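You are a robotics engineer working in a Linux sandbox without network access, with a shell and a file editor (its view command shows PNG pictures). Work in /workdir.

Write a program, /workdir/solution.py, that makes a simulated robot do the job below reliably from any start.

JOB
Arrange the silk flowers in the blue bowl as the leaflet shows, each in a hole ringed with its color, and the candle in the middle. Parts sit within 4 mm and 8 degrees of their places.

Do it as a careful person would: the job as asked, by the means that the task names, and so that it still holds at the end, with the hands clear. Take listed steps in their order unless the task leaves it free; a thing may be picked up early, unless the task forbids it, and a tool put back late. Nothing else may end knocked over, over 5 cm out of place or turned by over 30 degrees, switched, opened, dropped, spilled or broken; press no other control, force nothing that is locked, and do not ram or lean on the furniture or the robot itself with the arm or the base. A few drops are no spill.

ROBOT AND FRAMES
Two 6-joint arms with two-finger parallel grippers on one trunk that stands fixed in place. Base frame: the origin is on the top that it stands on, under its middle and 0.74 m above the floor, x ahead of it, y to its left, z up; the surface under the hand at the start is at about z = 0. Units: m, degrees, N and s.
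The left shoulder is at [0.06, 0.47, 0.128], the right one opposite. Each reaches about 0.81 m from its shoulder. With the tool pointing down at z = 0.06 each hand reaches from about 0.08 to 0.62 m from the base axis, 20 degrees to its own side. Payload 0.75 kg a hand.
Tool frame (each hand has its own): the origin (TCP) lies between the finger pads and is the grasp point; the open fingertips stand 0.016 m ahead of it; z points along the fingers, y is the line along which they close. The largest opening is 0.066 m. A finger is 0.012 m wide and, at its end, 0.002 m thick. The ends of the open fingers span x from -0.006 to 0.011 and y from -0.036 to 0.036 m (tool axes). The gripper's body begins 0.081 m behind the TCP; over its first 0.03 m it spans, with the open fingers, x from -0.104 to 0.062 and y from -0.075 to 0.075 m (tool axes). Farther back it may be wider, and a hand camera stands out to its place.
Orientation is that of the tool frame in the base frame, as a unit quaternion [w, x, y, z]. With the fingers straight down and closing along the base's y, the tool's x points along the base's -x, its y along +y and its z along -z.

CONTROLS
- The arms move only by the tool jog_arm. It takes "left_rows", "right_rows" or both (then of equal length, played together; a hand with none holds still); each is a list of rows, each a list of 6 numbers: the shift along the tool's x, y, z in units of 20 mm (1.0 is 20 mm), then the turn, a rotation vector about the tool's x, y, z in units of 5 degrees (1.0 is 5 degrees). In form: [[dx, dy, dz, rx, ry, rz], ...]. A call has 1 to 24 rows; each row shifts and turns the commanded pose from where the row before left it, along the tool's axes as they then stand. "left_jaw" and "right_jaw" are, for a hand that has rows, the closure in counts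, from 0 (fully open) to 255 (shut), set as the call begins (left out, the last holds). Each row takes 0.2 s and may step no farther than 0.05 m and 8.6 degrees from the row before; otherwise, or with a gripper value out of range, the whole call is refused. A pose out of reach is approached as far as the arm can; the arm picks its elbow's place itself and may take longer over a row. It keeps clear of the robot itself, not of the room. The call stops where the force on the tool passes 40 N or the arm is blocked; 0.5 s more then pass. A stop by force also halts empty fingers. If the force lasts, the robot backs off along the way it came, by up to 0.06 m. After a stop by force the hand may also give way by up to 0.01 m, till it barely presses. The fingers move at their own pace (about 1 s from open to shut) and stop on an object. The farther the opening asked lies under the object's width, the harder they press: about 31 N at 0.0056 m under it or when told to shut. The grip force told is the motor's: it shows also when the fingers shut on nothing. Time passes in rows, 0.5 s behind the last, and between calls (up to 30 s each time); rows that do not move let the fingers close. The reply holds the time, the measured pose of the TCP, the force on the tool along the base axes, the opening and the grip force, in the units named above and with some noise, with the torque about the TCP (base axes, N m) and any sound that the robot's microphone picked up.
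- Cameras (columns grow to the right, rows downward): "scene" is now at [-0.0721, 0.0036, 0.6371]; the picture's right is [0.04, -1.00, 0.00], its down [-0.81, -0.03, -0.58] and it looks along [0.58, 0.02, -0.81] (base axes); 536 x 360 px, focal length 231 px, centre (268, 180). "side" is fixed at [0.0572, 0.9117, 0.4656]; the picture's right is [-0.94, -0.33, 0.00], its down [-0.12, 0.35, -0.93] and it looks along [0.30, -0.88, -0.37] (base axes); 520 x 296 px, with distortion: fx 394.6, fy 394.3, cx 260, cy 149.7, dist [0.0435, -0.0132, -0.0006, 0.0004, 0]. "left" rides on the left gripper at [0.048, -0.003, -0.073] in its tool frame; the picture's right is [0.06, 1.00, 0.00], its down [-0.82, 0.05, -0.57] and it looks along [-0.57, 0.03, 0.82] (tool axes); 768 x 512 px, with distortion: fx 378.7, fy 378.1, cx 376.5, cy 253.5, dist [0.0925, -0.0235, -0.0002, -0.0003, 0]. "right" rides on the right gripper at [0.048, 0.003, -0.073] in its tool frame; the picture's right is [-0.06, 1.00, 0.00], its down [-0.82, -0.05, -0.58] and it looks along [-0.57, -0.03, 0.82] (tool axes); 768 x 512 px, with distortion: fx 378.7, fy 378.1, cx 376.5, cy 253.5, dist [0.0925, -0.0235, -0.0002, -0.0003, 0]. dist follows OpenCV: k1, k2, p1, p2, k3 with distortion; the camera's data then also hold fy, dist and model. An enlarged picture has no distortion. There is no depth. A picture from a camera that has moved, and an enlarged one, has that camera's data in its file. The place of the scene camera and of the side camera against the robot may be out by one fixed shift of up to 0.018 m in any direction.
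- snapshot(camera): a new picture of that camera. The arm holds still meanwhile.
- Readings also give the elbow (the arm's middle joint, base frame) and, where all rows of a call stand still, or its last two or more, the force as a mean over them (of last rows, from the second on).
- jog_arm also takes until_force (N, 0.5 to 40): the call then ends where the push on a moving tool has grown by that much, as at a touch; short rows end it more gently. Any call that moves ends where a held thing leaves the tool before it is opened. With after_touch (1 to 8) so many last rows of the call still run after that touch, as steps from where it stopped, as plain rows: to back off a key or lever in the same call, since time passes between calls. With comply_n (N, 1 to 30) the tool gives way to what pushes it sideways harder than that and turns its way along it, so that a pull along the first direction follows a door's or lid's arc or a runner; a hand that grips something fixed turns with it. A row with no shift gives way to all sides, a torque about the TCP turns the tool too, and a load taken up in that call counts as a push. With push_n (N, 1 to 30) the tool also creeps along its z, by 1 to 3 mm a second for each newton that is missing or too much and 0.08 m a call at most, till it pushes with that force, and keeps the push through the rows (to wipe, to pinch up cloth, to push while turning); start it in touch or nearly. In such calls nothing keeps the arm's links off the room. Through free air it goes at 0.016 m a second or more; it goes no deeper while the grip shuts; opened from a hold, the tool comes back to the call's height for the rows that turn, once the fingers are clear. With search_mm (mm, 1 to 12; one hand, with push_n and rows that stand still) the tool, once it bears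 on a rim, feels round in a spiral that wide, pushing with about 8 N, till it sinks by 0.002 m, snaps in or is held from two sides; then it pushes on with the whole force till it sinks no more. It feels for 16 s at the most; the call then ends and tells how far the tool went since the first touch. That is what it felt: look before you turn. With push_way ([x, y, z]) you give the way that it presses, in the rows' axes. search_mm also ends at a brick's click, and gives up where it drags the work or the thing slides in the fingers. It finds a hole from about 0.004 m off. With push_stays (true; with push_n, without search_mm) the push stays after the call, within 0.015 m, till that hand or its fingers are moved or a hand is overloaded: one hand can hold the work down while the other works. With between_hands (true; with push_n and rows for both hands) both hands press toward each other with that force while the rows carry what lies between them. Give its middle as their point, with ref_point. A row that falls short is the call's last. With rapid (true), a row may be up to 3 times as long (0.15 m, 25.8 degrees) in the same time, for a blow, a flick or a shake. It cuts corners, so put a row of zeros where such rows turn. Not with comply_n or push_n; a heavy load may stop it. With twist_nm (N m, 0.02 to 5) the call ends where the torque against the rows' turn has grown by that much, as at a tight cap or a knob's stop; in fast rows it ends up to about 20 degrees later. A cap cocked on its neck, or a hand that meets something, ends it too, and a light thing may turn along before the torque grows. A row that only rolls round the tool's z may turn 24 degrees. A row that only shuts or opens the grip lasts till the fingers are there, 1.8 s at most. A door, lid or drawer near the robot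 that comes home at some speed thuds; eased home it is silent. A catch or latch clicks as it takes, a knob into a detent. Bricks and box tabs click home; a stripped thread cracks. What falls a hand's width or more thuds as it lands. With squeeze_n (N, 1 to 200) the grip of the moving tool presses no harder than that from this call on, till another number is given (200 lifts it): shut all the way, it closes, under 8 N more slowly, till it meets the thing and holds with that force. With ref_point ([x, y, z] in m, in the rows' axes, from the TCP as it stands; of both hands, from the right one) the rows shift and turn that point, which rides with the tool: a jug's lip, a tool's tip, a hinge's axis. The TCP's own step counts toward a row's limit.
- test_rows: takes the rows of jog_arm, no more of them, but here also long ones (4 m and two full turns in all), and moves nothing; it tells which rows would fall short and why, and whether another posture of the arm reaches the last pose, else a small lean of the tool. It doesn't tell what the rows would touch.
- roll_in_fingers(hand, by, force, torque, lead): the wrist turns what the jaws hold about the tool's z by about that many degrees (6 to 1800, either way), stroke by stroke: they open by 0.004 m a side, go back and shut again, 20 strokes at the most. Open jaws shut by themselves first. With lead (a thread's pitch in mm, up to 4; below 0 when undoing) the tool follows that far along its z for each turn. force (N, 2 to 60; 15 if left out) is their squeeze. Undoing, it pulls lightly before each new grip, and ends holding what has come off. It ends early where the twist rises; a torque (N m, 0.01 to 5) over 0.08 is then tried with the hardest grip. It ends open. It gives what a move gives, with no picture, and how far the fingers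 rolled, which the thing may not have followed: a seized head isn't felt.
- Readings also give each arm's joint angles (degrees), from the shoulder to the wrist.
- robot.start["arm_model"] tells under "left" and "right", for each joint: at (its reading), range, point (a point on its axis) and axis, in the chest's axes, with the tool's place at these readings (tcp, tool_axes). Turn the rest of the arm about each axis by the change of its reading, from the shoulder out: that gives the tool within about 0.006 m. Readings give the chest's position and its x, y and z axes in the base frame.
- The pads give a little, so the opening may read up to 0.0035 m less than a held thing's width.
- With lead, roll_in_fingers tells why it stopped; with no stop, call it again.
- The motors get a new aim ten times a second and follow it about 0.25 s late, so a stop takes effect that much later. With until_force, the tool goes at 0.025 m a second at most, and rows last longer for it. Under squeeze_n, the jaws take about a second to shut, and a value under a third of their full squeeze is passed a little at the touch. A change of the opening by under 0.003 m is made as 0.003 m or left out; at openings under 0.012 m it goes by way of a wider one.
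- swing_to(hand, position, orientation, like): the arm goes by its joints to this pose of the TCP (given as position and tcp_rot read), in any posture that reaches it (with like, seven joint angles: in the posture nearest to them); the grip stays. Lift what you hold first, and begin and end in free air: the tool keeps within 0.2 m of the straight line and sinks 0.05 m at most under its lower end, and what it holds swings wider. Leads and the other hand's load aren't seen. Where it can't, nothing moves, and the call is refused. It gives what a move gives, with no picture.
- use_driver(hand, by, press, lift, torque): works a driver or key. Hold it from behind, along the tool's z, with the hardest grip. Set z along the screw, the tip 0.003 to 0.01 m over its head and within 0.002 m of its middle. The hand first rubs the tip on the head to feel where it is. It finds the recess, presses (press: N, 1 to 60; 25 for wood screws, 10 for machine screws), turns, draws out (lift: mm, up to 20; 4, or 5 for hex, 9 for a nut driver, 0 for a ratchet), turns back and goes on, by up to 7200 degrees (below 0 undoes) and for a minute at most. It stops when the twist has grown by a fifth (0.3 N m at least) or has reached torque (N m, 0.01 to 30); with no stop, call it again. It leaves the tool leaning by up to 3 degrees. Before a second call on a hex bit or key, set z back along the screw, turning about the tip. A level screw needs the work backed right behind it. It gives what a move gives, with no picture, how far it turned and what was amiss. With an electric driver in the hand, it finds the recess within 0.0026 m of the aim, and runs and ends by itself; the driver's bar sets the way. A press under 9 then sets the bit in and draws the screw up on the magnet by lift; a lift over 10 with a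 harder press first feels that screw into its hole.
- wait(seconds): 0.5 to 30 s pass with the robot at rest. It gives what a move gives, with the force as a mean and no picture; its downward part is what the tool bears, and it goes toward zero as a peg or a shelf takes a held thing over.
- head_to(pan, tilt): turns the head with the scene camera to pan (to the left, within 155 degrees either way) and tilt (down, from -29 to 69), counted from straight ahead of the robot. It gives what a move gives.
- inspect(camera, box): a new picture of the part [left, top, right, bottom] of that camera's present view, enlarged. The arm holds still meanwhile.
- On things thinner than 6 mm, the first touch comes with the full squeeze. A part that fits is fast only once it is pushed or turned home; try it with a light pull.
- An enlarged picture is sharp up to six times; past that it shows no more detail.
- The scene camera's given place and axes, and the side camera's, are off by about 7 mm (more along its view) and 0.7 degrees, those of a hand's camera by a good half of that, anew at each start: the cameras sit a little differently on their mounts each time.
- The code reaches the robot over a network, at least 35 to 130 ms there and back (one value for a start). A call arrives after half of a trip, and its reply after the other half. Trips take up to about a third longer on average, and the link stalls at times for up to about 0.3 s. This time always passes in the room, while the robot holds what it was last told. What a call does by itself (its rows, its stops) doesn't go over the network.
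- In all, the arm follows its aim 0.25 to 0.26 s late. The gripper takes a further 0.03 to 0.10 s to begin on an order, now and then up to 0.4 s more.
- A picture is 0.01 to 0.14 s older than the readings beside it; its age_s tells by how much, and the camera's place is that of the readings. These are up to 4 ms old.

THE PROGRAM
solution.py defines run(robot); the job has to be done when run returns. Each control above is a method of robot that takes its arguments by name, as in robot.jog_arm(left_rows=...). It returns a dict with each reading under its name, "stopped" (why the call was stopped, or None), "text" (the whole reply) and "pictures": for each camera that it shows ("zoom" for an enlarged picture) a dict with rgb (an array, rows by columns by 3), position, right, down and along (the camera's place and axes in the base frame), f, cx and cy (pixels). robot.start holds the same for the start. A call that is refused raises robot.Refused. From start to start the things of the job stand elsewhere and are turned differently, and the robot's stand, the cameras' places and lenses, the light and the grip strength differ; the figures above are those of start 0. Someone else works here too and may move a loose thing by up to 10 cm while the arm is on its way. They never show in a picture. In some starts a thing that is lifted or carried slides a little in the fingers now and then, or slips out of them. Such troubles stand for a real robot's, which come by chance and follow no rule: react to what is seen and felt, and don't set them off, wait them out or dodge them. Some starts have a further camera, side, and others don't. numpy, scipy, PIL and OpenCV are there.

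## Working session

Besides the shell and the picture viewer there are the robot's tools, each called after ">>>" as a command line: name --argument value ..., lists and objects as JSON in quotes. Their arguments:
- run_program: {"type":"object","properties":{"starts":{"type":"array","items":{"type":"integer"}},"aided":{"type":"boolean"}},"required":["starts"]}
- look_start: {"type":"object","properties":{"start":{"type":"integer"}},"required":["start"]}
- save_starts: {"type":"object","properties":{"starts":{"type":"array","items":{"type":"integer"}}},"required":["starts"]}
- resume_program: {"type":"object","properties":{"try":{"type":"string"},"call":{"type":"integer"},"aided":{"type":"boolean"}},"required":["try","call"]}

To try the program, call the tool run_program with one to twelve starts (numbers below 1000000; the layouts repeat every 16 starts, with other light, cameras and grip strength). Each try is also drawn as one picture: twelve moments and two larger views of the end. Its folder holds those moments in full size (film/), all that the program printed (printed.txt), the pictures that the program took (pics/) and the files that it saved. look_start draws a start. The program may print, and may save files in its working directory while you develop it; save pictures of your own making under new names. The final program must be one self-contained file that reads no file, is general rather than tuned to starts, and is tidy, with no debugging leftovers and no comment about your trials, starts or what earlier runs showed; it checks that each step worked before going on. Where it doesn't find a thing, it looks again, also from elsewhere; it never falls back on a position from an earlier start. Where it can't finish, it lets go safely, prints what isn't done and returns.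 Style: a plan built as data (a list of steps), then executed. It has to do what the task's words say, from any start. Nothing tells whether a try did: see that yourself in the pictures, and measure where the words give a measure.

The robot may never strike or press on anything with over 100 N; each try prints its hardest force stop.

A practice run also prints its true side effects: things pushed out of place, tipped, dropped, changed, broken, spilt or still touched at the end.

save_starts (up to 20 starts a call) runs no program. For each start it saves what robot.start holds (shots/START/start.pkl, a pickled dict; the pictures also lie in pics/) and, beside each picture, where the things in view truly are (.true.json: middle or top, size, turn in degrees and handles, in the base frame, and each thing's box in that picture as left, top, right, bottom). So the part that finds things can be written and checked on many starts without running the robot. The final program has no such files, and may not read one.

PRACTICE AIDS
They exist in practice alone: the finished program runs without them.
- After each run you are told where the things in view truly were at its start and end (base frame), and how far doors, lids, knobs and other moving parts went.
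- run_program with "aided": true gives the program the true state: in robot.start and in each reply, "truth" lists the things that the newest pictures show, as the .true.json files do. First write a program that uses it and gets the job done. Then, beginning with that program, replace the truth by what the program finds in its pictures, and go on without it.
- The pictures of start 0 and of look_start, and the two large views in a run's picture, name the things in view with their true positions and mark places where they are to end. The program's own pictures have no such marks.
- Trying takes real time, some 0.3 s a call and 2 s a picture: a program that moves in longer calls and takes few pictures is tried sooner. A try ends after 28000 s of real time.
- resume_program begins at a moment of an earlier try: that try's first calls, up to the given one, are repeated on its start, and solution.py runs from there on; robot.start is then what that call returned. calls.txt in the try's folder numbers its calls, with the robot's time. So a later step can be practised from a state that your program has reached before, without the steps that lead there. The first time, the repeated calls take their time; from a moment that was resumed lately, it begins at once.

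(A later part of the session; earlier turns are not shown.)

```bash
cd /workdir/dev; cat s4_cell.py
```

```text
# ---------------------------------------------------------------- moving about and looking

HEAD_AIMS = ((0, 58), (14, 54), (-14, 54))    # pan and tilt: the usual aim of the head, then two others
ABOVE_FINGERS = np.radians(17)                # a hand camera looks at things this far above its picture's middle
LOOSE_SPREAD = np.array([0.02, 0.02, 0.02, 0.2, 0.2, 0.5])    # how well a frog is known that may be tilted
TILTS = [np.eye(3)] + [rot_z(turn) @ rot_y(tilt) @ rot_z(-turn) for tilt, turn in zip(*grid((0.17, 0.35), np.arange(8) * np.pi / 4))]


class Cell:
    """The robot at its table. One arm works at a time while the other is parked."""

    def __init__(self, robot):
        self.robot, self.table = robot, Table()
        self.arms = [Arm(robot, "left"), Arm(robot, "right")]
        self.cameras = {arm: Camera(robot, arm.name, arm) for arm in self.arms}
        self.head = Camera(robot, "scene")
        self.overview = None
        self.stands = []

    def other(self, arm):
        return self.arms[arm is self.arms[0]]

    def nearest_arm(self):
        return min(self.arms, key=lambda arm: norm(arm.shoulder - self.table.frog[:3, 3]))

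    def surroundings(self, arm):
        return ROBOT_SOLIDS + KEEP_OUT + self.other(arm).solids(PARKED, FULL_OPENING)

    def obstacles(self, arm):
        return self.table.solids() + self.surroundings(arm)

    def robot_blockers(self, camera):
        return ROBOT_SOLIDS + [solid for arm in self.arms for solid in (
            finger_solids(arm.tool, arm.opening) if arm is camera.arm else arm.solids(arm.q, arm.opening))]

    def follow_path(self, arm, goal):
        if arm.astray:
            arm.take_bearings()
        for margin in (0.035, 0.02, 0.01):
            path = find_path(arm, arm.q, goal, arm.hand(), self.obstacles(arm), margin)
            if path:
                log('   path', arm.name, margin, len(path))  #DEV
                return arm.move(path, FAST if margin > 0.03 else BRISK, rests=1)
        raise Setback(f"the {arm.name} arm has no free way")

    def park(self, *arms):
        for arm in arms:
            if effort(arm.q, PARKED) > 0.15:
                self.follow_path(arm, PARKED)
                arm.lag = np.zeros(6)

    def travel(self, arm, goal):
        self.park(self.other(arm))
        self.follow_path(arm, goal)

    def viewpoints(self, arm, aims, points, distances, rises, count=4000):
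        """Postures in which the arm's camera faces one of the aims; the camera's places; which points it sees."""
        camera = self.cameras[arm]
        back = direction(RNG.uniform(0, 2 * np.pi, count), np.radians(RNG.uniform(*rises, count)))
        eyes = RNG.choice(aims, count) + back * RNG.uniform(*distances, (count, 1))
        frames = frame_along(eyes, -back, (1, 0, 0)) @ pose(rot_z(RNG.uniform(0, 2 * np.pi, count)) @ rot_x(-ABOVE_FINGERS))
        q = arm.backward(frames @ inverse(camera.mount))
        keep = np.flatnonzero(joint_room(q) > 4)[:300]
        keep = keep[arm.clearance(q[keep], arm.hand(), self.obstacles(arm)) > 0.045]
        q, eyes, local = q[keep], eyes[keep, None], apply(inverse(frames[keep]), points)
        seen = np.all(np.abs(local[..., :2]) < local[..., 2:] * camera.half_field, -1)
        seen &= ranges(np.zeros(3), unit(local), finger_solids(inverse(camera.mount), arm.opening)) == FAR
        seen &= ranges(eyes, unit(points - eyes), self.table.built_solids() + ROBOT_SOLIDS) > norm(local) - 0.012
        return q, eyes, seen

    def hand_view(self, arm, q=None):
        if q is not None:
            self.travel(arm, q)
        camera = self.cameras[arm]
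        return camera.snapshot(self.robot_blockers(camera) + self.table.built_solids())

    def head_view(self, points, blockers=None):
        self.overview.frame = self.head.locate(self.overview.given)
        blockers = self.table.built_solids() if blockers is None else blockers
        return self.head.enlarge(self.overview, np.asarray(points), self.robot_blockers(self.head) + blockers)

    def two_views(self, arm, points, distances, rises):
        """Two views of the points from well apart, by the arm's camera."""
        middle = np.mean(points, 0)
        for further in (0.0, 0.1, 0.2):
            q, eyes, seen = self.viewpoints(arm, [middle], points, np.add(distances, (0, further)), rises)
            if len(q) > 15:
                break
        if len(q) < 2:
            raise Setback(f"the {arm.name} arm has no place to look from")
        apart = angle_between(eyes - middle, eyes[:, 0] - middle)
        worth = 4 * seen.mean(-1) - 4 * norm(eyes[:, 0] - middle)
        worth = worth[:, None] + worth + 2 * ramp(apart, 0, 45) - 0.3 * (effort(q, arm.q)[:, None] + effort(q[:, None], q))
        return [self.hand_view(arm, q[n]) for n in np.unravel_index(worth.argmax(), worth.shape)]

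    # ------------------------------------------------------------ the bowl, the leaflet, the holders and the frog

    def look_over(self):
        """Finds the bowl and the frog, then the leaflet and the holders."""
        self.park(*self.arms)
        table = self.table
        for pan, tilt in HEAD_AIMS:
            self.robot.head_to(pan=pan, tilt=tilt)
            self.overview = self.head.snapshot(self.robot_blockers(self.head))
            if self.find_bowl_and_frog():
                break
        else:
            raise Setback("the bowl and the frog are not both to be seen")
        taken = ROBOT_SOLIDS + table.bowl_solids() + frog_solids(table.frog)
        leaflet, fit = LEAFLET_OUTLINE.search(self.overview, np.arange(-40, 41, 4), taken)
        table.leaflet = leaflet if fit > 0.5 else table.leaflet
        table.holders = find_holders(self.overview, taken + table.leaflet_solids(), table.holders)
        log('  leaflet', leaflet[:2, 3], fit, 'holders', [h.middle[:2] for h in table.holders])  #DEV

    def find_empty_bowl(self):
        bowl, fit = BOWL_OUTLINE.search(self.overview, [0], ROBOT_SOLIDS)
        log('  bowl', bowl[:2, 3], fit)  #DEV
        if fit > 0.5:
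            self.table.bowl = bowl[:2, 3]
        return fit > 0.5

    def find_bowl_and_frog(self):
        table = self.table
        empty = not table.filled and self.find_empty_bowl()
        if self.stands and table.frog is not None and self.track_frog():
            return True
        frog = self.find_frog(FROG_OUTLINE, FROG_HEIGHT, [upright(table.bowl, 0, 0.1, 0.05)]) if empty else None
        if frog is None and self.stands:
            frog = self.find_frog(COLLAR_OUTLINE, SEATED_HEIGHT, [])
            if frog is not None and replace(table, frog=frog, bowl=frog[:2, 3]).frog_seated:
                table.bowl = frog[:2, 3]
        if frog is not None:
            table.frog = frog
        return frog is not None

    def frog_view(self, guess, reach):
        return self.head_view(corners(guess[:3, 3], (0.05 + reach, 0.05 + reach, 0.01)))

    def find_frog(self, outline, height, taken):
        """The frog's frame, if its rings show near that height over one of the places where the outline fits best."""
        table = self.table
        turned = np.eye(3) if table.frog is None else levelled(table.frog, 0)[:3, :3]
        may_be_tilted = self.stands and not table.filled
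        tilts, spread = (TILTS, LOOSE_SPREAD) if may_be_tilted else (TILTS[:1], FLAT_SPREAD)
        best, most = None, max(2, 4 - len(table.filled))
        for _ in range(3):
            place = outline.search(self.overview, [0], ROBOT_SOLIDS + taken)[0][:3, 3] + UP * height
            view = self.frog_view(pose(position=place), 0.03)
            for tilt in tilts:
                frog = pose(tilt @ turned, place)
                for reach, turn in ((0.03, 60), (0.004, 4)):
                    sighting = sight_rings(view, frog, reach, turn)
                    frog, agreeing = fit_frog([sighting], frog, spread)
                if not self.stands:    # the camera itself may still be some centimetres out
                    agreeing = fit_frog([sighting], frog, LOOSE_SPREAD)[1]
                log('  frog', place, frog[:3, 3], frog[:3, 2], agreeing)  #DEV
                if agreeing > most:
                    best, most = frog, agreeing
                if most >= max(3, 7 - len(table.filled)):
                    return best
            taken = taken + [upright(place, 0, 0.1, 0.01)]
        return best

    def track_frog(self):
        """Follows a turn or a small shift of the frog, with the bowl if it sits in it. Tells whether it is still about there."""
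        table = self.table
        view = self.frog_view(table.frog, 0.03)

        def heads_show(frog):
            shown = [head_shows(view, seated(hole, frog)) for hole in table.filled]
            return shown.count(True) >= max(3, 3 * shown.count(False))

        for turn in (6, 50):
            frog, agreeing = fit_frog([sight_rings(view, table.frog, 0.01, turn)], table.frog)
            log('  track', agreeing, (frog - table.frog)[:3, 3] * 1000, (inverse(table.frog) @ frog)[1, 0].round(3), turn)  #DEV
            if agreeing >= 5 or agreeing >= 3 and heads_show(frog):
                if norm(apply(frog, RING_PLACES) - apply(table.frog, RING_PLACES)).max() > 0.0008:
                    table.bowl = frog[:2, 3] if table.frog_seated else table.bowl
                    table.frog = frog
                return True
        return heads_show(table.frog)

    def calibrate_on_frog(self, looks):
        """Looks at the frog from postures that differ much, and calibrates arms and cameras on all such looks."""
        self.park(*self.arms)
        table = self.table
        stand = Stand(SEATED_HEIGHT if table.frog_seated else FROG_HEIGHT, table.frog, [])

        def add(sighting):
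            if len(sighting.rings) >= 4:
                stand.sightings.append(sighting)
                calibrate([*self.cameras.values(), self.head], self.stands + [stand])
                table.frog = stand.frog
                table.bowl = stand.frog[:2, 3] if stand.height == SEATED_HEIGHT else table.bowl

        add(sight_rings(self.frog_view(table.frog, 0.02), table.frog, 0.02, 10))
        for arm in self.arms:
            q, eyes, seen = self.viewpoints(arm, [table.frog[:3, 3]], apply(table.frog, RING_PLACES * 1.2), (0.17, 0.42), (40, 88), 8000)
            q, chosen = q[seen.mean(-1) >= 0.85 * seen.mean(-1).max(initial=0.5)], [arm.q]
            while len(chosen) <= min(looks, len(q)):
                chosen.append(q[np.min([norm(q - c) for c in chosen[1:]] or [-effort(q, arm.q)], 0).argmax()])
            chosen = chosen[1:]
            while chosen:
                nearest = chosen.pop(int(np.argmin(effort(np.array(chosen), arm.q))))
                add(sight_rings(self.hand_view(arm, nearest), table.frog, 0.04, 10))
        self.park(*self.arms)
        log('  calibrated', [(s.view.camera.name[0], len(s.rings), round(s.miss(stand.frog) * 1000, 2)) for s in stand.sightings], table.frog[:3, 3], np.degrees([a.offset for a in self.arms]).round(1).tolist())  #DEV
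        if len(stand.sightings) <= looks or not self.track_frog() or norm((table.frog - stand.frog)[:3, 3]) > 0.002:
            raise Setback("the frog did not stay in sight at one place")
        self.stands.append(stand)

    # ------------------------------------------------------------ the flowers and the candle

    def sweep(self, points, looks, distances, rises):
        """So many views by each hand's camera, chosen to show all the points."""
        views, times = [], np.zeros(len(points))
        for arm in self.arms:
            own = (points[:, 1] - points[:, 1].mean()) * arm.sign < 0
            for _ in range(looks):
                q, eyes, seen = self.viewpoints(arm, points[own], points, distances, rises)
                if len(q):
                    worth = np.sum(seen * 0.25 ** times * (0.3 + own) * np.minimum(0.42 / norm(points - eyes), 1) ** 3, -1)
                    best = np.argmax(worth / (1 + 0.1 * effort(q, arm.q)))
                    views.append(self.hand_view(arm, q[best]))
                    times += seen[best] * (norm(points - eyes[best]) < 0.6)
        return views

    def survey(self, looks, rises=(60, 90)):
        """Finds all loose parts anew, with the head's camera and so many looks of each hand."""
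        self.park(*self.arms)
        table = self.table
        xs, ys = (np.linspace(low, high, count) for low, high, count in zip(TABLE_LOW, TABLE_HIGH, (3, 4)))
        views = [self.head_view(np.stack(grid(xs[i:i + 2], ys[j:j + 2], (0, 0.06)), -1)) for i in range(2) for j in range(3)]
        points = np.stack(grid(np.arange(0.05, 0.72, 0.045), np.arange(-0.6, 0.64, 0.045), [0.02]), -1)
        views += self.sweep(points[gaps(points, table.fixed_solids() + ROBOT_SOLIDS) > 0.01], looks, (0.32, 0.45), rises)
        dump(self, 'survey', views)  #DEV
        table.holders = [refine_holder(views, holder) for holder in table.holders]
        table.loose = [stick for kind in KINDS for stick in find_sticks(views, kind, table, len(table.empty(kind)), table.loose)]
        log_sticks(self, 'survey', table.loose)  #DEV

    def look_under_bowl(self):
        """Adds the loose parts that the bowl hides from above."""
        table, loose = self.table, []
        foot = np.r_[table.bowl, 0.02] + direction(np.arange(24) * np.pi / 12) * np.tile([[0.075], [0.1]], (12, 1))
        views = self.sweep(foot, 4, (0.22, 0.34), (25, 70))
        dump(self, 'under', views)  #DEV
        for kind in KINDS:
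            count, known = len(table.empty(kind)), [stick for stick in table.loose if stick.kind is kind]
            found = find_sticks(views, kind, table, count, [], table.bowl - 0.15, table.bowl + 0.15)
            loose += distinct(known + [stick for stick in found if norm(stick.head[:2] - table.bowl) < 0.15])[:count]
        table.loose = loose
        log_sticks(self, 'under', table.loose)  #DEV

    def review_holes(self):
        """Brings the list of filled holes up to date."""
        table = self.table
        heads = np.array([seated(hole, table.frog).head for hole in HOLES])
        views = [self.head_view(corners(heads.mean(0), 0.09))] + self.two_views(self.nearest_arm(), heads, (0.26, 0.36), (25, 55))
        dump(self, 'review', views)  #DEV
        for hole in table.tried:
            verdicts = [head_shows(view, seated(hole, table.frog)) for view in views]
            log('  review', hole.kind.name, hole.bearing, verdicts, hole in table.filled)  #DEV
            if hole not in table.filled and verdicts.count(True) >= 2 and False not in verdicts:
                table.filled.append(hole)
            elif hole in table.filled and verdicts.count(False) >= 2:
                table.filled.remove(hole)

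    def look_closely(self, arm, stick):
        """The part as the arm's camera finds it from near by, where it was last seen or beside that."""
        kind, table = stick.kind, self.table
        views = self.two_views(arm, stick.at(np.linspace(0, kind.length, 8)) + 0.012 * UP, (0.18, 0.26), (40, 90))
        dump(self, 'close', views, stick)  #DEV
        before = table.holders  #DEV
        table.holders = [refine_holder(views, h) if gaps(stick.head, [h]) < 0.06 else h for h in table.holders]
        log_holders(before, table.holders)  #DEV
        found = find_sticks(views, kind, table, 3, [stick], stick.head[:2] - 0.13, stick.head[:2] + 0.13)
        log_sticks(self, 'close', found)  #DEV
        table.loose.remove(stick)
        if not found:
            raise Setback(f"the {kind.name} is not where it was seen")
        stick = grounded(min(found, key=lambda s: norm(s.head - stick.head)))
        table.loose = [s for s in table.loose if s.kind is not kind or norm(s.head - stick.head) > 0.025] + [stick]
        return stick

    def missing(self, stick, *looks):
        """Whether some of these looks show that the part is not at its place, and none that it is."""
        verdicts = []
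        for look in looks:
            verdicts += [head_shows(view, stick) for view in look()]
            if any(verdicts):
                return False
        return False in verdicts

    def quick_looks(self, arm, stick):
        """Looks at the part for which nothing has to move."""
        return lambda: [self.hand_view(arm)], lambda: [self.head_view(corners(stick.head, 0.05))]

    def showing_postures(self, arm, held, then):
        """Two postures in which the head's camera sees the held part's stem against the bare table, from two sides."""
        count, eye, frog = 6000, self.overview.eye, self.table.frog[:3, 3]
        tips = frog + direction(RNG.uniform(0, 2 * np.pi, count)) * RNG.uniform(0.06, 0.26, (count, 1))
        tips[:, 2] = RNG.uniform(0.09, 0.2, count)
        axes = direction(RNG.uniform(0, 2 * np.pi, count), np.radians(RNG.uniform(40, 90, count)))
        tools = frame_along(tips, axes, (1, 0, 0)) @ pose(rot_z(RNG.uniform(0, 2 * np.pi, count))) @ inverse(held.frame())
        stems = apply(tools, held.at(np.linspace(-0.005, held.kind.bare, 5)))
        behind = eye + (stems - eye) * (eye[2] - np.array([0.01, 0.04, 0.07]))[:, None, None, None] / (eye - stems)[..., 2:]
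        clutter = np.mean(gaps(behind, self.table.solids()).min(0) < 0.02, -1) + np.any(behind[0, ..., :2] > TABLE_HIGH, (1, 2))
        q = arm.backward(tools)
        keep = np.flatnonzero(joint_room(q) > 4)
        keep = keep[np.argsort(clutter[keep])[:400]]
        middles, radii = arm.balls(q[keep], hand_balls(arm.opening))
        in_the_way = (segment_distance(middles[:, None], eye, stems[keep][:, :4, None]) < radii + 0.008).any((1, 2))
        clutter[keep] += 0.5 * (segment_distance(middles, eye, frog) < radii + 0.03).any(-1)
        keep = keep[~in_the_way & (arm.clearance(q[keep], arm.hand(), self.obstacles(arm)) > 0.04)]
        if len(keep) < 2:
            raise Setback(f"the {held.kind.name} can't be shown to the camera")
        q, sight = q[keep], unit(tips[keep] - eye)
        across = (np.cross(axes[keep], sight)[:, None] @ tools[keep, :3, :3])[:, 0]
        worth = -4 * clutter[keep] - 3 * norm(tips[keep] - frog)
        worth = (worth[:, None] + worth + 4 * norm(np.cross(across[:, None], across))
                 - 0.3 * (effort(q, arm.q)[:, None] + effort(q[:, None], q) + 2 * effort(q, then)))
        return [q[n] for n in np.unravel_index(worth.argmax(), worth.shape)]

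    def measure_held(self, arm, hold, held, then):
        """The held part in the tool's frame, as the head's camera finds it."""
        kind = held.kind
        for _ in range(3):
            views = []
            for q in self.showing_postures(arm, held, then):
                self.travel(arm, q)
                view = self.head_view(corners(apply(arm.tool, [held.at(kind.length / 2)])[0], 0.4 * kind.length))
                views.append(view.seen_from(arm.tool))
            found = fit_held(views, held, hold.at, hold.point)
            dump(self, 'held', views, held)  #DEV
            log('  in hand', 'turned', angle_between(found.axis, held.axis).round(1), 'grip', ((found.at(hold.at) - hold.point) * 1000).round(1), 'fit', found.fit, 'axis', found.axis)  #DEV
            log_sticks(self, 'held', [found.moved(arm.tool)])  #DEV
            if arm.opening < EMPTY:
                break
            if found.fit[1] > 0.2 and all(stick_evidence([view], kind, found.tip, found.axis)[0, 0] > 3 for view in views):
                return found
        raise Setback(f"the {kind.name} is not to be seen in the hand")
```

```bash
cd /workdir/dev; cat s6_job.py
```

```text
# ---------------------------------------------------------------- the steps of the job

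TRIES = 10
CUP_WIDTH = 0.0274    # opening that is read when the frog is held by its cup
FROG_BALLS = np.vstack([np.c_[circle(-0.015 * UP, 0.04), np.full(8, 0.02)], (0, 0, -0.012, 0.02)])
DESCENT = np.array([0.03, 0.024, 0.018, 0.011, 0.004, -0.002, -0.007, -0.012, -0.017])    # heights over a resting place
CLOSING_IN = np.array([-0.016, -0.006, 0.0])                                            # along the tool, to a grip
ENTRY = np.array([-0.004, 0.0, 0.004, 0.008, 0.012, 0.017])                             # depths under a hole's mouth
HOMING = np.array([-0.006, -0.002, 0.001, 0.004, 0.007, 0.01, 0.013])                  # depths past its bottom
AIMS = 0.003 * np.vstack([np.zeros((2, 3)), direction(np.radians([0, 180, 90, 270]))])    # round a hole that is missed


def slipped(arm, held):
    """Whether the part's head is no longer between the fingers."""
    return arm.opening < held.kind.grip_width / 2


class Job(Planner):
    def __init__(self, robot):
        super().__init__(robot)
        self.put_back = None    # sets down what is held
        self.way_back = None    # the arm that is in a tight place, and the postures that take it out
        self.whim = 0.0         # after a setback, choices are shaken up by this much

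    def carry_out(self, step):
        """Tries the step, looking anew after each setback. Tells whether it was done."""
        for attempt in range(TRIES):
            self.whim = 0.15 * min(attempt, 4)
            try:
                log('STEP', step.name, attempt)  #DEV
                if attempt:
                    self.look_again(thorough=attempt % 2 == 0)
                step.action(self, *step.arguments)
                return True
            except (Setback, self.robot.Refused, ValueError, IndexError) as trouble:
                log_trouble(trouble)  #DEV
                print(f"{step.name}: {trouble}")
        return False

    # ------------------------------------------------------------ moves that all parts share

    def leave(self):
        if self.way_back:
            (arm, postures), self.way_back = self.way_back, None
            arm.send(arm.rows_through(postures, CAREFUL))

    def reach_over(self, arm, tool, opening):
        """Brings the open hand before the pose in which it will close."""
        arm.grip(opening)
        self.travel(arm, arm.backward(tool @ shift(z=-BACK_OFF[-1] - 0.01)))

    def close_on(self, arm, tool, width, name):
        postures = arm.backward(backed(tool, [0.05, 0.028, 0.0]))
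        self.way_back = arm, postures[:1]
        arm.approach(*postures, self.obstacles(arm))
        reached, met = arm.advance(tool, tool[:3, 2], CLOSING_IN, firmness=12)
        if not met and norm((arm.tool - tool)[:3, 3]) > 0.0022:
            reached, met = arm.advance(tool, tool[:3, 2], [0.0], firmness=8)
        if met and reached < -0.007:
            raise Setback(f"something keeps the fingers from the {name}")
        if met:
            arm.move(arm.backward(backed(tool, [0.001 - reached])), CREEP)
        log('  at grasp', ((inverse(tool) @ arm.tool)[:3, 3] * 1000).round(1), arm.force)  #DEV
        opening = arm.opening
        stopped = arm.grip(0)
        log('  grip', arm.opening, width)  #DEV
        if stopped or abs(arm.opening - width) > 0.003 + 0.25 * width:
            arm.grip(opening)
            raise Setback(f"the fingers did not close on the {name}")
        self.way_back = None

    def let_go(self, arm, opening):
        arm.grip(opening)
        arm.load = self.put_back = None
        self.way_back = arm, arm.backward(backed(arm.tool, BACK_OFF[1:]))
        self.leave()

    def lower_and_let_go(self, arm, tool, radius):
        self.travel(arm, arm.backward(shift(z=0.11) @ tool))
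        arm.advance(tool, -UP, -np.r_[0.09, 0.07, 0.055, 0.04, DESCENT[:-2]], firmness=12)
        self.let_go(arm, min(FULL_OPENING, 2 * radius + 0.016))

    def clear_hands(self):
        """Sets down what is still held, and parks the open hands."""
        self.leave()
        for arm in self.arms:
            if arm.load is not None:
                arm.send([STILL] * 5)
                if arm.opening > EMPTY:
                    self.put_back()
                arm.load = None
        for arm in self.arms:
            self.park(arm)
            arm.grip(FULL_OPENING)

    def look_again(self, thorough):
        self.clear_hands()
        self.look_over()
        if not self.table.frog_seated:
            self.survey(0)
            return
        self.review_holes()
        self.survey(4, (40, 90))
        if thorough:
            self.look_under_bowl()

    # ------------------------------------------------------------ getting ready

    def get_ready(self):
        for arm in self.arms:
            arm.grip(FULL_OPENING)
            arm.take_bearings()
            arm.move([PARKED], FAST)
        self.look_over()
        self.survey(0)

    def calibrate_first(self):
        self.calibrate_on_frog(6)
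        self.look_over()
        self.survey(0)

    def calibrate_again(self):
        self.seat_frog()
        self.calibrate_on_frog(5)
        self.look_over()
        self.survey(4)

    # ------------------------------------------------------------ the frog

    def frog_by_hand(self, arm, guess, reach):
        """The frog as the arm's own camera finds it from where it is."""
        frog, agreeing = fit_frog([sight_rings(self.hand_view(arm), guess, reach, 14)], guess, LOOSE_SPREAD / (1, 1, 7, 5, 5, 1))
        log('  frog by hand', agreeing, ((frog - guess)[:3, 3] * 1000).round(1), angle_between(frog[:3, 2], UP).round(1))  #DEV
        if agreeing < 3:
            raise Setback("the frog is not where it should be")
        return frog

    def find_seat(self, arm):
        """Where the middle of the frog's top belongs."""
        table = self.table
        if norm(table.frog[:2, 3] - table.bowl) < BOWL_RADIUS:
            return np.r_[table.bowl, SEATED_HEIGHT]
        views = self.two_views(arm, circle(np.r_[table.bowl, BOWL_HEIGHT], 0.06), (0.2, 0.28), (60, 90))
        recess, clarity = fit_recess(views, table.bowl)
        log('  recess', recess, clarity)  #DEV
        if clarity < 0.6:
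            raise Setback("the bowl's recess is not to be seen")
        table.bowl = recess[:2]
        return recess + UP * (SEATED_HEIGHT - BOWL_HEIGHT)

    def take_frog(self, arm, grasp):
        """Lifts the frog by its cup, and gives its frame in the tool's."""
        table = self.table
        self.reach_over(arm, table.frog @ grasp, 0.05)
        frog = self.frog_by_hand(arm, table.frog, 0.015)
        self.close_on(arm, frog @ grasp, CUP_WIDTH, "frog")
        held = inverse(arm.tool) @ frog
        table.frog, arm.load = None, np.c_[apply(held, FROG_BALLS[:, :3]), FROG_BALLS[:, 3]]
        self.put_back = lambda: self.lower_and_let_go(arm, self.plan_frog_aside(arm, held), CUP_RADIUS)
        arm.move(arm.backward(shifted(arm.tool, [0.04 * UP, 0.09 * UP])), CAREFUL)
        return held

    def check_bowl(self, arm, held):
        """Makes sure that the bowl is still under the held frog."""
        bowl = shift(*self.table.bowl)
        view = self.head_view(corners(bowl[:3, 3] + 0.05 * UP, (0.1, 0.1, 0.03)), frog_solids(arm.tool @ held))
        found, most = BOWL_OUTLINE.evidence([view], bowl, 0.009)
        log('  bowl under frog', found, most)  #DEV
        if found < 0.3 * most:
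            self.park(arm)
            self.overview = self.head.snapshot(self.robot_blockers(self.head))
            self.find_empty_bowl()
            raise Setback("the bowl has been moved")

    def lower_frog(self, arm, held, seat):
        """Sets the held frog down in the recess. If it lands on the edge, it is tried again the way that the edge pushed it."""
        def postures(*heights):
            return arm.backward(shifted(seat @ inverse(held), np.outer(heights, UP)))

        for _ in range(4):
            for _ in range(4):
                before, held = held, inverse(arm.tool) @ self.frog_by_hand(arm, arm.tool @ held, 0.01)
                if arm.tool[2, 3] < (seat @ inverse(held))[2, 3] + 0.05 and norm((held - before)[:2, 3]) < 0.001:
                    break
                arm.approach(*postures(0.07, 0.036, 0.012), self.obstacles(arm))
            free = arm.force
            reached, met = arm.advance(seat @ inverse(held), -UP, -DESCENT, firmness=16)
            log('  frog down', ((arm.tool @ held - seat)[:3, 3] * 1000).round(1), met, arm.force - free)  #DEV
            if not met:
                break
            if reached > -0.007:
                return seat
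            seat = shift(*0.0015 * unit((arm.force - free) * (1, 1, 0))) @ seat
            arm.move(postures(0.07), CAREFUL)
        raise Setback("the frog does not come to rest in the bowl")

    def seat_frog(self):
        table = self.table
        if table.frog_seated:
            return
        arm, grasp, turn = self.plan_frog()
        seat = pose(rot_z(turn), self.find_seat(arm))
        held = self.take_frog(arm, grasp)
        over = arm.backward(shift(z=0.085) @ seat @ inverse(held))
        self.travel(arm, over)
        self.check_bowl(arm, held)
        self.way_back = arm, [over]
        table.frog = self.lower_frog(arm, held, seat)
        self.let_go(arm, 0.05)
        table.frog = self.frog_by_hand(arm, table.frog, 0.008)
        if not table.frog_seated:
            raise Setback("the frog does not sit flat in the bowl")

    # ------------------------------------------------------------ the flowers and the candle

    def next_errand(self, kind):
        """Chooses a part, looks at it from near by and plans for it as it is then found."""
        sticks = [stick for stick in self.table.loose if stick.kind is kind]
        if not sticks:
            raise Setback(f"no loose {kind.name} is in sight")
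        errand = self.plan_errand(sticks, self.whim)
        for _ in range(3):
            arm = errand.arm
            arm.grip(FULL_OPENING)
            errand = self.plan_errand([self.look_closely(arm, errand.stick)], self.whim, errand)
            if errand.arm is arm:
                break
        return errand

    def carry(self, arm, held, radius):
        arm.load = held.balls()
        self.put_back = lambda: self.lay_down(arm, held, radius)

    def take(self, errand):
        arm, hold, stick, table = errand.arm, errand.hold, errand.stick, self.table
        log('  errand', arm.name, 'lean', hold.lean, 'at', hold.at, 'hole', errand.hole and errand.hole.bearing, stick.head)  #DEV
        others = table.built_solids() + table.loose_solids(without=stick)
        self.reach_over(arm, errand.tool, best_opening(errand.tool, hold.radius, others))
        if self.missing(stick, *self.quick_looks(arm, stick)):
            raise Setback(f"the {stick.kind.name} has been moved")
        self.close_on(arm, errand.tool, hold.width, stick.kind.name)
        table.loose.remove(stick)
        self.carry(arm, hold.held(), hold.radius)
        arm.move(arm.backward(shifted(errand.tool, way_out(stick, others))), CAREFUL)
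        if arm.opening < EMPTY:
            raise Setback(f"the {stick.kind.name} did not stay in the fingers")

    def lay_down(self, arm, held, radius):
        tool = self.plan_lay_down(arm, held, radius)
        self.lower_and_let_go(arm, tool, radius)
        self.table.loose.append(held.moved(tool))

    def push_in(self, arm, held, hole, tool, aim):
        """Tries the part in the hole, aiming that far aside.

        Tells whether the hand is done with it, because it is home or has left the fingers; else it is taken out again.
        """
        mouth = self.table.frog @ hole.frame()
        axis, tool = mouth[:3, 2], shift(*mouth[:3, :3] @ aim) @ tool
        over, near, level, inside = arm.backward(shifted(tool, np.outer([OVER_MOUTH, 0.009, 0.0, -0.01], axis)))
        self.travel(arm, over)
        self.way_back = arm, [over]
        with suppress(Setback):
            arm.approach(over, near, inside, self.obstacles(arm))
            self.way_back = arm, [level, over]
            self.table.tried.add(hole)
            depth, met = arm.advance(tool, -axis, ENTRY, firmness=12)
            if not met:
                depth, met = arm.advance(tool, -axis, hole.depth + HOMING, firmness=6.5)
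            log('  pushed', round(depth * 1000, 1), met, arm.force, arm.opening)  #DEV
            if met and depth > hole.depth - 0.008:
                return True
        log('  NOT IN', arm.opening)  #DEV
        if slipped(arm, held):
            return True
        self.leave()
        return False

    def insert(self, errand):
        arm, hold, table, held = errand.arm, errand.hold, self.table, errand.hold.held()
        put = self.plan_put(arm, held, hold.radius, errand.hole)
        for aim in AIMS:
            held = self.measure_held(arm, hold, held, arm.backward(put.tool))
            self.carry(arm, held, hold.radius)
            if not self.track_frog():
                log('  LOST FROG')  #DEV
                self.look_over()
                continue
            hole, put = max(((hole, self.plan_put(arm, held, hold.radius, hole)) for hole in table.empty(held.kind)),
                            key=lambda pair: pair[1].score + 2 * (pair[0] is errand.hole))
            if np.isinf(put.score):
                raise Setback(f"the {held.kind.name} can't go into a hole as it is held")
            if self.push_in(arm, held, hole, put.tool, aim):
                radius = held.kind.stem_radius if slipped(arm, held) else hold.radius
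                opening = best_opening(arm.tool, radius, table.solids())
                table.filled.append(hole)
                self.let_go(arm, opening)
                return hole
        raise Setback(f"the {held.kind.name} does not go into its hole")

    def check_seated(self, arm, hole):
        stick = seated(hole, self.table.frog)
        if self.missing(stick, *self.quick_looks(arm, stick), lambda: self.two_views(arm, circle(stick.head, 0.02), (0.2, 0.3), (20, 60))):
            if self.track_frog():
                self.table.filled.remove(hole)
            raise Setback(f"the {hole.kind.name} does not stand in its hole")

    def set_parts(self, kind, count):
        """Sets parts of that kind until so many stand in the frog."""
        moves = 0
        while sum(hole.kind is kind for hole in self.table.filled) < count:
            errand = self.next_errand(kind)
            self.take(errand)
            if errand.hole:
                hole = self.insert(errand)
                log_seated(self, errand.arm, hole)  #DEV
                self.check_seated(errand.arm, hole)
                continue
            self.put_back()
            moves += 1
            if moves > 3:
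                raise Setback(f"the {kind.name} can't be brought to where it can go into a hole")

    def finish(self):
        """Checks all parts, sets again any that has come out, and takes the hands away."""
        for kind in KINDS:
            self.set_parts(kind, sum(hole.kind is kind for hole in HOLES))
        self.clear_hands()
        if not self.track_frog():
            raise Setback("the bowl has been moved")
        self.review_holes()
        self.clear_hands()
        if len(self.table.filled) < len(HOLES):
            raise Setback("a part has come out of its hole")


@dataclass(frozen=True)
class Step:
    name: str
    action: callable
    arguments: tuple = ()


PLAN = [
    Step("look over the table", Job.get_ready),
    Step("calibrate on the frog", Job.calibrate_first),
    Step("put the frog into the bowl", Job.seat_frog),
    Step("calibrate on the frog in the bowl and find the flowers", Job.calibrate_again),
    *[Step(f"set {kind.name} {number}", Job.set_parts, (kind, number)) for kind in (MUM, ROSE, TULIP) for number in (1, 2, 3)],
    Step("set the candle", Job.set_parts, (CANDLE, 1)),
    Step("check the centerpiece and take the hands away", Job.finish),
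]


def run(robot):
    job = Job(robot)
    watch(job)  #DEV
    for number, step in enumerate(PLAN):
        if not job.carry_out(step):
            with suppress(Setback, robot.Refused):
                job.clear_hands()
            print("Not done:", "; ".join(step.name for step in PLAN[number:]))
            return
    print("The centerpiece is done.")
```

```bash
cd /workdir/dev; cat tcal4.py; echo ------; cat mkcal.py; echo -----; cat s9_dev.py; echo ----; cat build.py
```

```text
exec(open('/workdir/dev/tcal2.py').read().split("if __name__")[0])
runs=[r for r in D if int(r[-3:])%16==0]+['037_start141','044_start154']
EX.update(gain=np.full(6,0.015),sin=np.full(12,0.008),twist=np.full(4,0.008),sag=np.full(4,0.03),lash=np.full(3,0.004),links=np.full(3,0.003))
F0=FLAT_SPREAD
for r in runs:
    FLAT_SPREAD=np.array([0.05,0.05,0.005,0.03,0.03,0.5])
    res,ev,p,n=fit(D[r],['base']); print(r,'loose frogs',round(ev),res.max().round(2),p[-12:].reshape(2,6)[:,2]*1000,np.degrees(p[-12:].reshape(2,6)[:,3:5]).ravel())
    FLAT_SPREAD=F0
    for nm in ('gain','sin','twist','sag','lash','links'):
        res,ev,p,n=fit(D[r],['base',nm]); k=1000 if nm=='links' else 100
        print('   ',nm,round(ev),res.max().round(2),p[17:n]*k,p[n+17:2*n]*k)
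------
# gathers all calibration sightings (also the dropped ones) of the dev runs
exec(open('/workdir/dev/load.py').read())
import glob,re
from pics import by_call
out={}
for run in sorted(os.path.basename(p) for p in glob.glob('../runs/03[17]_*')+glob.glob('../runs/044_*')):
    T=open(f'../runs/{run}/dev.txt').read(); start=run.split('start')[1]
    ends=[(int(c),np.array(p.split(),float)) for c,p in re.findall(r'\[(\d+)\|\d+\|\d+s\]\s+calibrated .*\)\] \[([^\]]*)\] \[\[',T)]
    begs=[int(c) for c in re.findall(r'\[(\d+)\|\d+\|\d+s\] STEP calibrate on the frog',T)]
    if len(ends)!=2 or len(begs)!=2: print('skip',run); continue
    m=by_call(run); r0=robot_of(start)
    arms=[Arm(r0,n) for n in ('left','right')]; cams={a.name:Camera(r0,a.name,a) for a in arms}; cams['scene']=Camera(r0,'scene')
    sv=[d for d in dumps_of(run,'survey')]
    s1=[d for d in sv if d['call']>ends[0][0]][0]; s2=[d for d in sv if d['call']>ends[1][0]][0]
    for a,(o,q) in zip(arms,s2['arms']): a.offset=o
    for c in cams.values():
        v=[v for v in s2['views'] if v.camera.name==c.name][0]; e=inverse(c.locate(v.given))@v.frame
        c.error=np.r_[e[:3,3],Rotation.from_matrix(e[:3,:3]).as_rotvec()]
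    S=[]
    for n,(b,(e,_),d) in enumerate(zip(begs,ends,(s1,s2))):
        for call in range(b+1,e+1):
            if call in m:
                p=m[call]; name=p[:-4].split('_')[-1].replace('zoom','scene'); j=json.load(open(p[:-4]+'.json')); j['rgb']=cv2.imread(p)[...,::-1].copy()
                v=View(cams[name],j,[]); s=sight_rings(v,d['table'].frog,0.03,10)
                S.append(dict(stand=n,cam=name,given=v.given,rings=s.rings,rays=s.rays,call=call))
    truth=[t for t in json.load(open(f'../shots/{start}/pics/000_scene.true.json')) if 'frog' in t['name'] or 'bowl' in t['name']] if 0 else None
    out[run]=dict(S=S,frogs=[s1['table'].frog,s2['table'].frog],mounts={n:c.mount for n,c in cams.items()},offsets=[a.offset for a in arms],errors={n:c.error for n,c in cams.items()})
    print(run,' '.join(f"{s['cam'][0]}{len(s['rings'])}@{norm(s['given'][:3,3]-out[run]['frogs'][s['stand']][:3,3])*100:.0f}" for s in S))
pickle.dump(out,open('../data/cal.pkl','wb'))
-----


import pickle, time, builtins
np.set_printoptions(precision=4, suppress=True, linewidth=200)
LOG = open('dev.txt', 'w')
STATE = dict(calls=0, truth=[], t=0, pics=0, zooms=0)
def log(*a): builtins.print(f"[{STATE['calls']}|{STATE['calls'] + STATE['zooms']}|{STATE['t']:.0f}s]", *a, file=LOG, flush=True)
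def watch(job):
    robot = job.robot
    class Spy:
        def __getattr__(self, name):
            f = getattr(robot, name)
            if name in ('start', 'Refused'): return f
            def g(**k):
                STATE['calls'] += 1
                STATE['zooms'] += name == 'inspect'
                r = f(**k)
                STATE['t'] = r.get('time_s', STATE['t'])
                if r.get('pictures'): STATE['pics'] += 1
                if r.get('truth') and r.get('pictures'): STATE['truth'] = r['truth']
                if r.get('stopped'): log('STOPPED', r['stopped'])
                for line in r['text'].split('\n'):
                    if 'out of reach' in line: log('SHORT', line[:200])
                    if 'sound' in line or 'heard' in line: log('SOUND', line[:150])
                return r
            return g
    spy = Spy()
    for x in [job, job.head, *job.arms, *job.cameras.values()]: x.robot = spy
def true_of(stick):
    c = stick.at(stick.kind.length / 2)
    ts = [t for t in STATE['truth'] if stick.kind.name.split()[-1] in t['name']]
    if not ts: return None
    t = min(ts, key=lambda t: norm(t['centre'] - c))
    return t, (c - t['centre']) * 1000, np.degrees(np.arccos(stick.axis[2])) - t['tilt']
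def log_sticks(job, tag, sticks):
    for s in sticks:
        t = true_of(s)
        log('  ', tag, s.kind.name.split()[-1][:5], 'mid', s.at(s.kind.length / 2).round(3), 'axis', s.axis.round(2), 'fit', s.fit.round(2), 'score', round(s.score), *(('ERR', t[1].round(1), 'dtilt', round(t[2], 1)) if t and tag != 'survey' else ()))
def log_seated(job, arm, hole):
    import resource
    log('   seated', hole.kind.name, hole.bearing, 'frog', job.table.frog[:3, 3])
def log_trouble(t):
    import traceback
    log('SETBACK', repr(t), '' if isinstance(t, Setback) else traceback.format_exc())

def plain(x):
    if isinstance(x, Kind): return ('#kind', KINDS.index(x))
    if isinstance(x, Hole): return ('#hole', HOLES.index(x))
    if isinstance(x, View): return ('#view', x.camera.name, x.call, x.frame, x.given, x.camera.table_tone, plain(x.blockers))
    if isinstance(x, (Cylinder, Box, Stick, Table)): return ('#obj', type(x).__name__, {k: plain(v) for k, v in x.__dict__.items()})
    if isinstance(x, (list, set)): return [plain(v) for v in x]
    return x
def dump(job, tag, views, extra=None):
    with open('dumps.pkl', 'ab') as f: pickle.dump(dict(tag=tag, call=STATE['calls'], views=plain(views), table=plain(job.table), extra=plain(extra), truth=STATE['truth'], arms=[(a.offset, a.q) for a in job.arms]), f)
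def log_holders(before, after):
    for a, b in zip(before, after):
        if a is not b:
            ts = [t for t in STATE['truth'] if 'holder' in t['name']]
            log('   holder', b.middle[:2].round(3), 'moved', ((inverse(a.frame) @ b.frame)[:2, 3] * 1000).round(1), np.degrees((inverse(a.frame) @ b.frame)[1, 0]).round(1), *(['ERR', (min((b.middle - t['centre'] for t in ts), key=norm)[:2] * 1000).round(1)] if ts else []))
----
import sys
parts=['s1_base.py','s2_sight.py','s3_find.py','s4_cell.py','s5_plan.py','s6_job.py']
src=''.join(open('/workdir/dev/'+p).read() for p in parts)
if 'final' in sys.argv: src=''.join(l for l in src.splitlines(True) if '#DEV' not in l)
else: src+=open('/workdir/dev/s9_dev.py').read()
compile(src,'solution.py','exec'); open('/workdir/solution.py','w').write(src); print(len(src.splitlines()),'lines')
```

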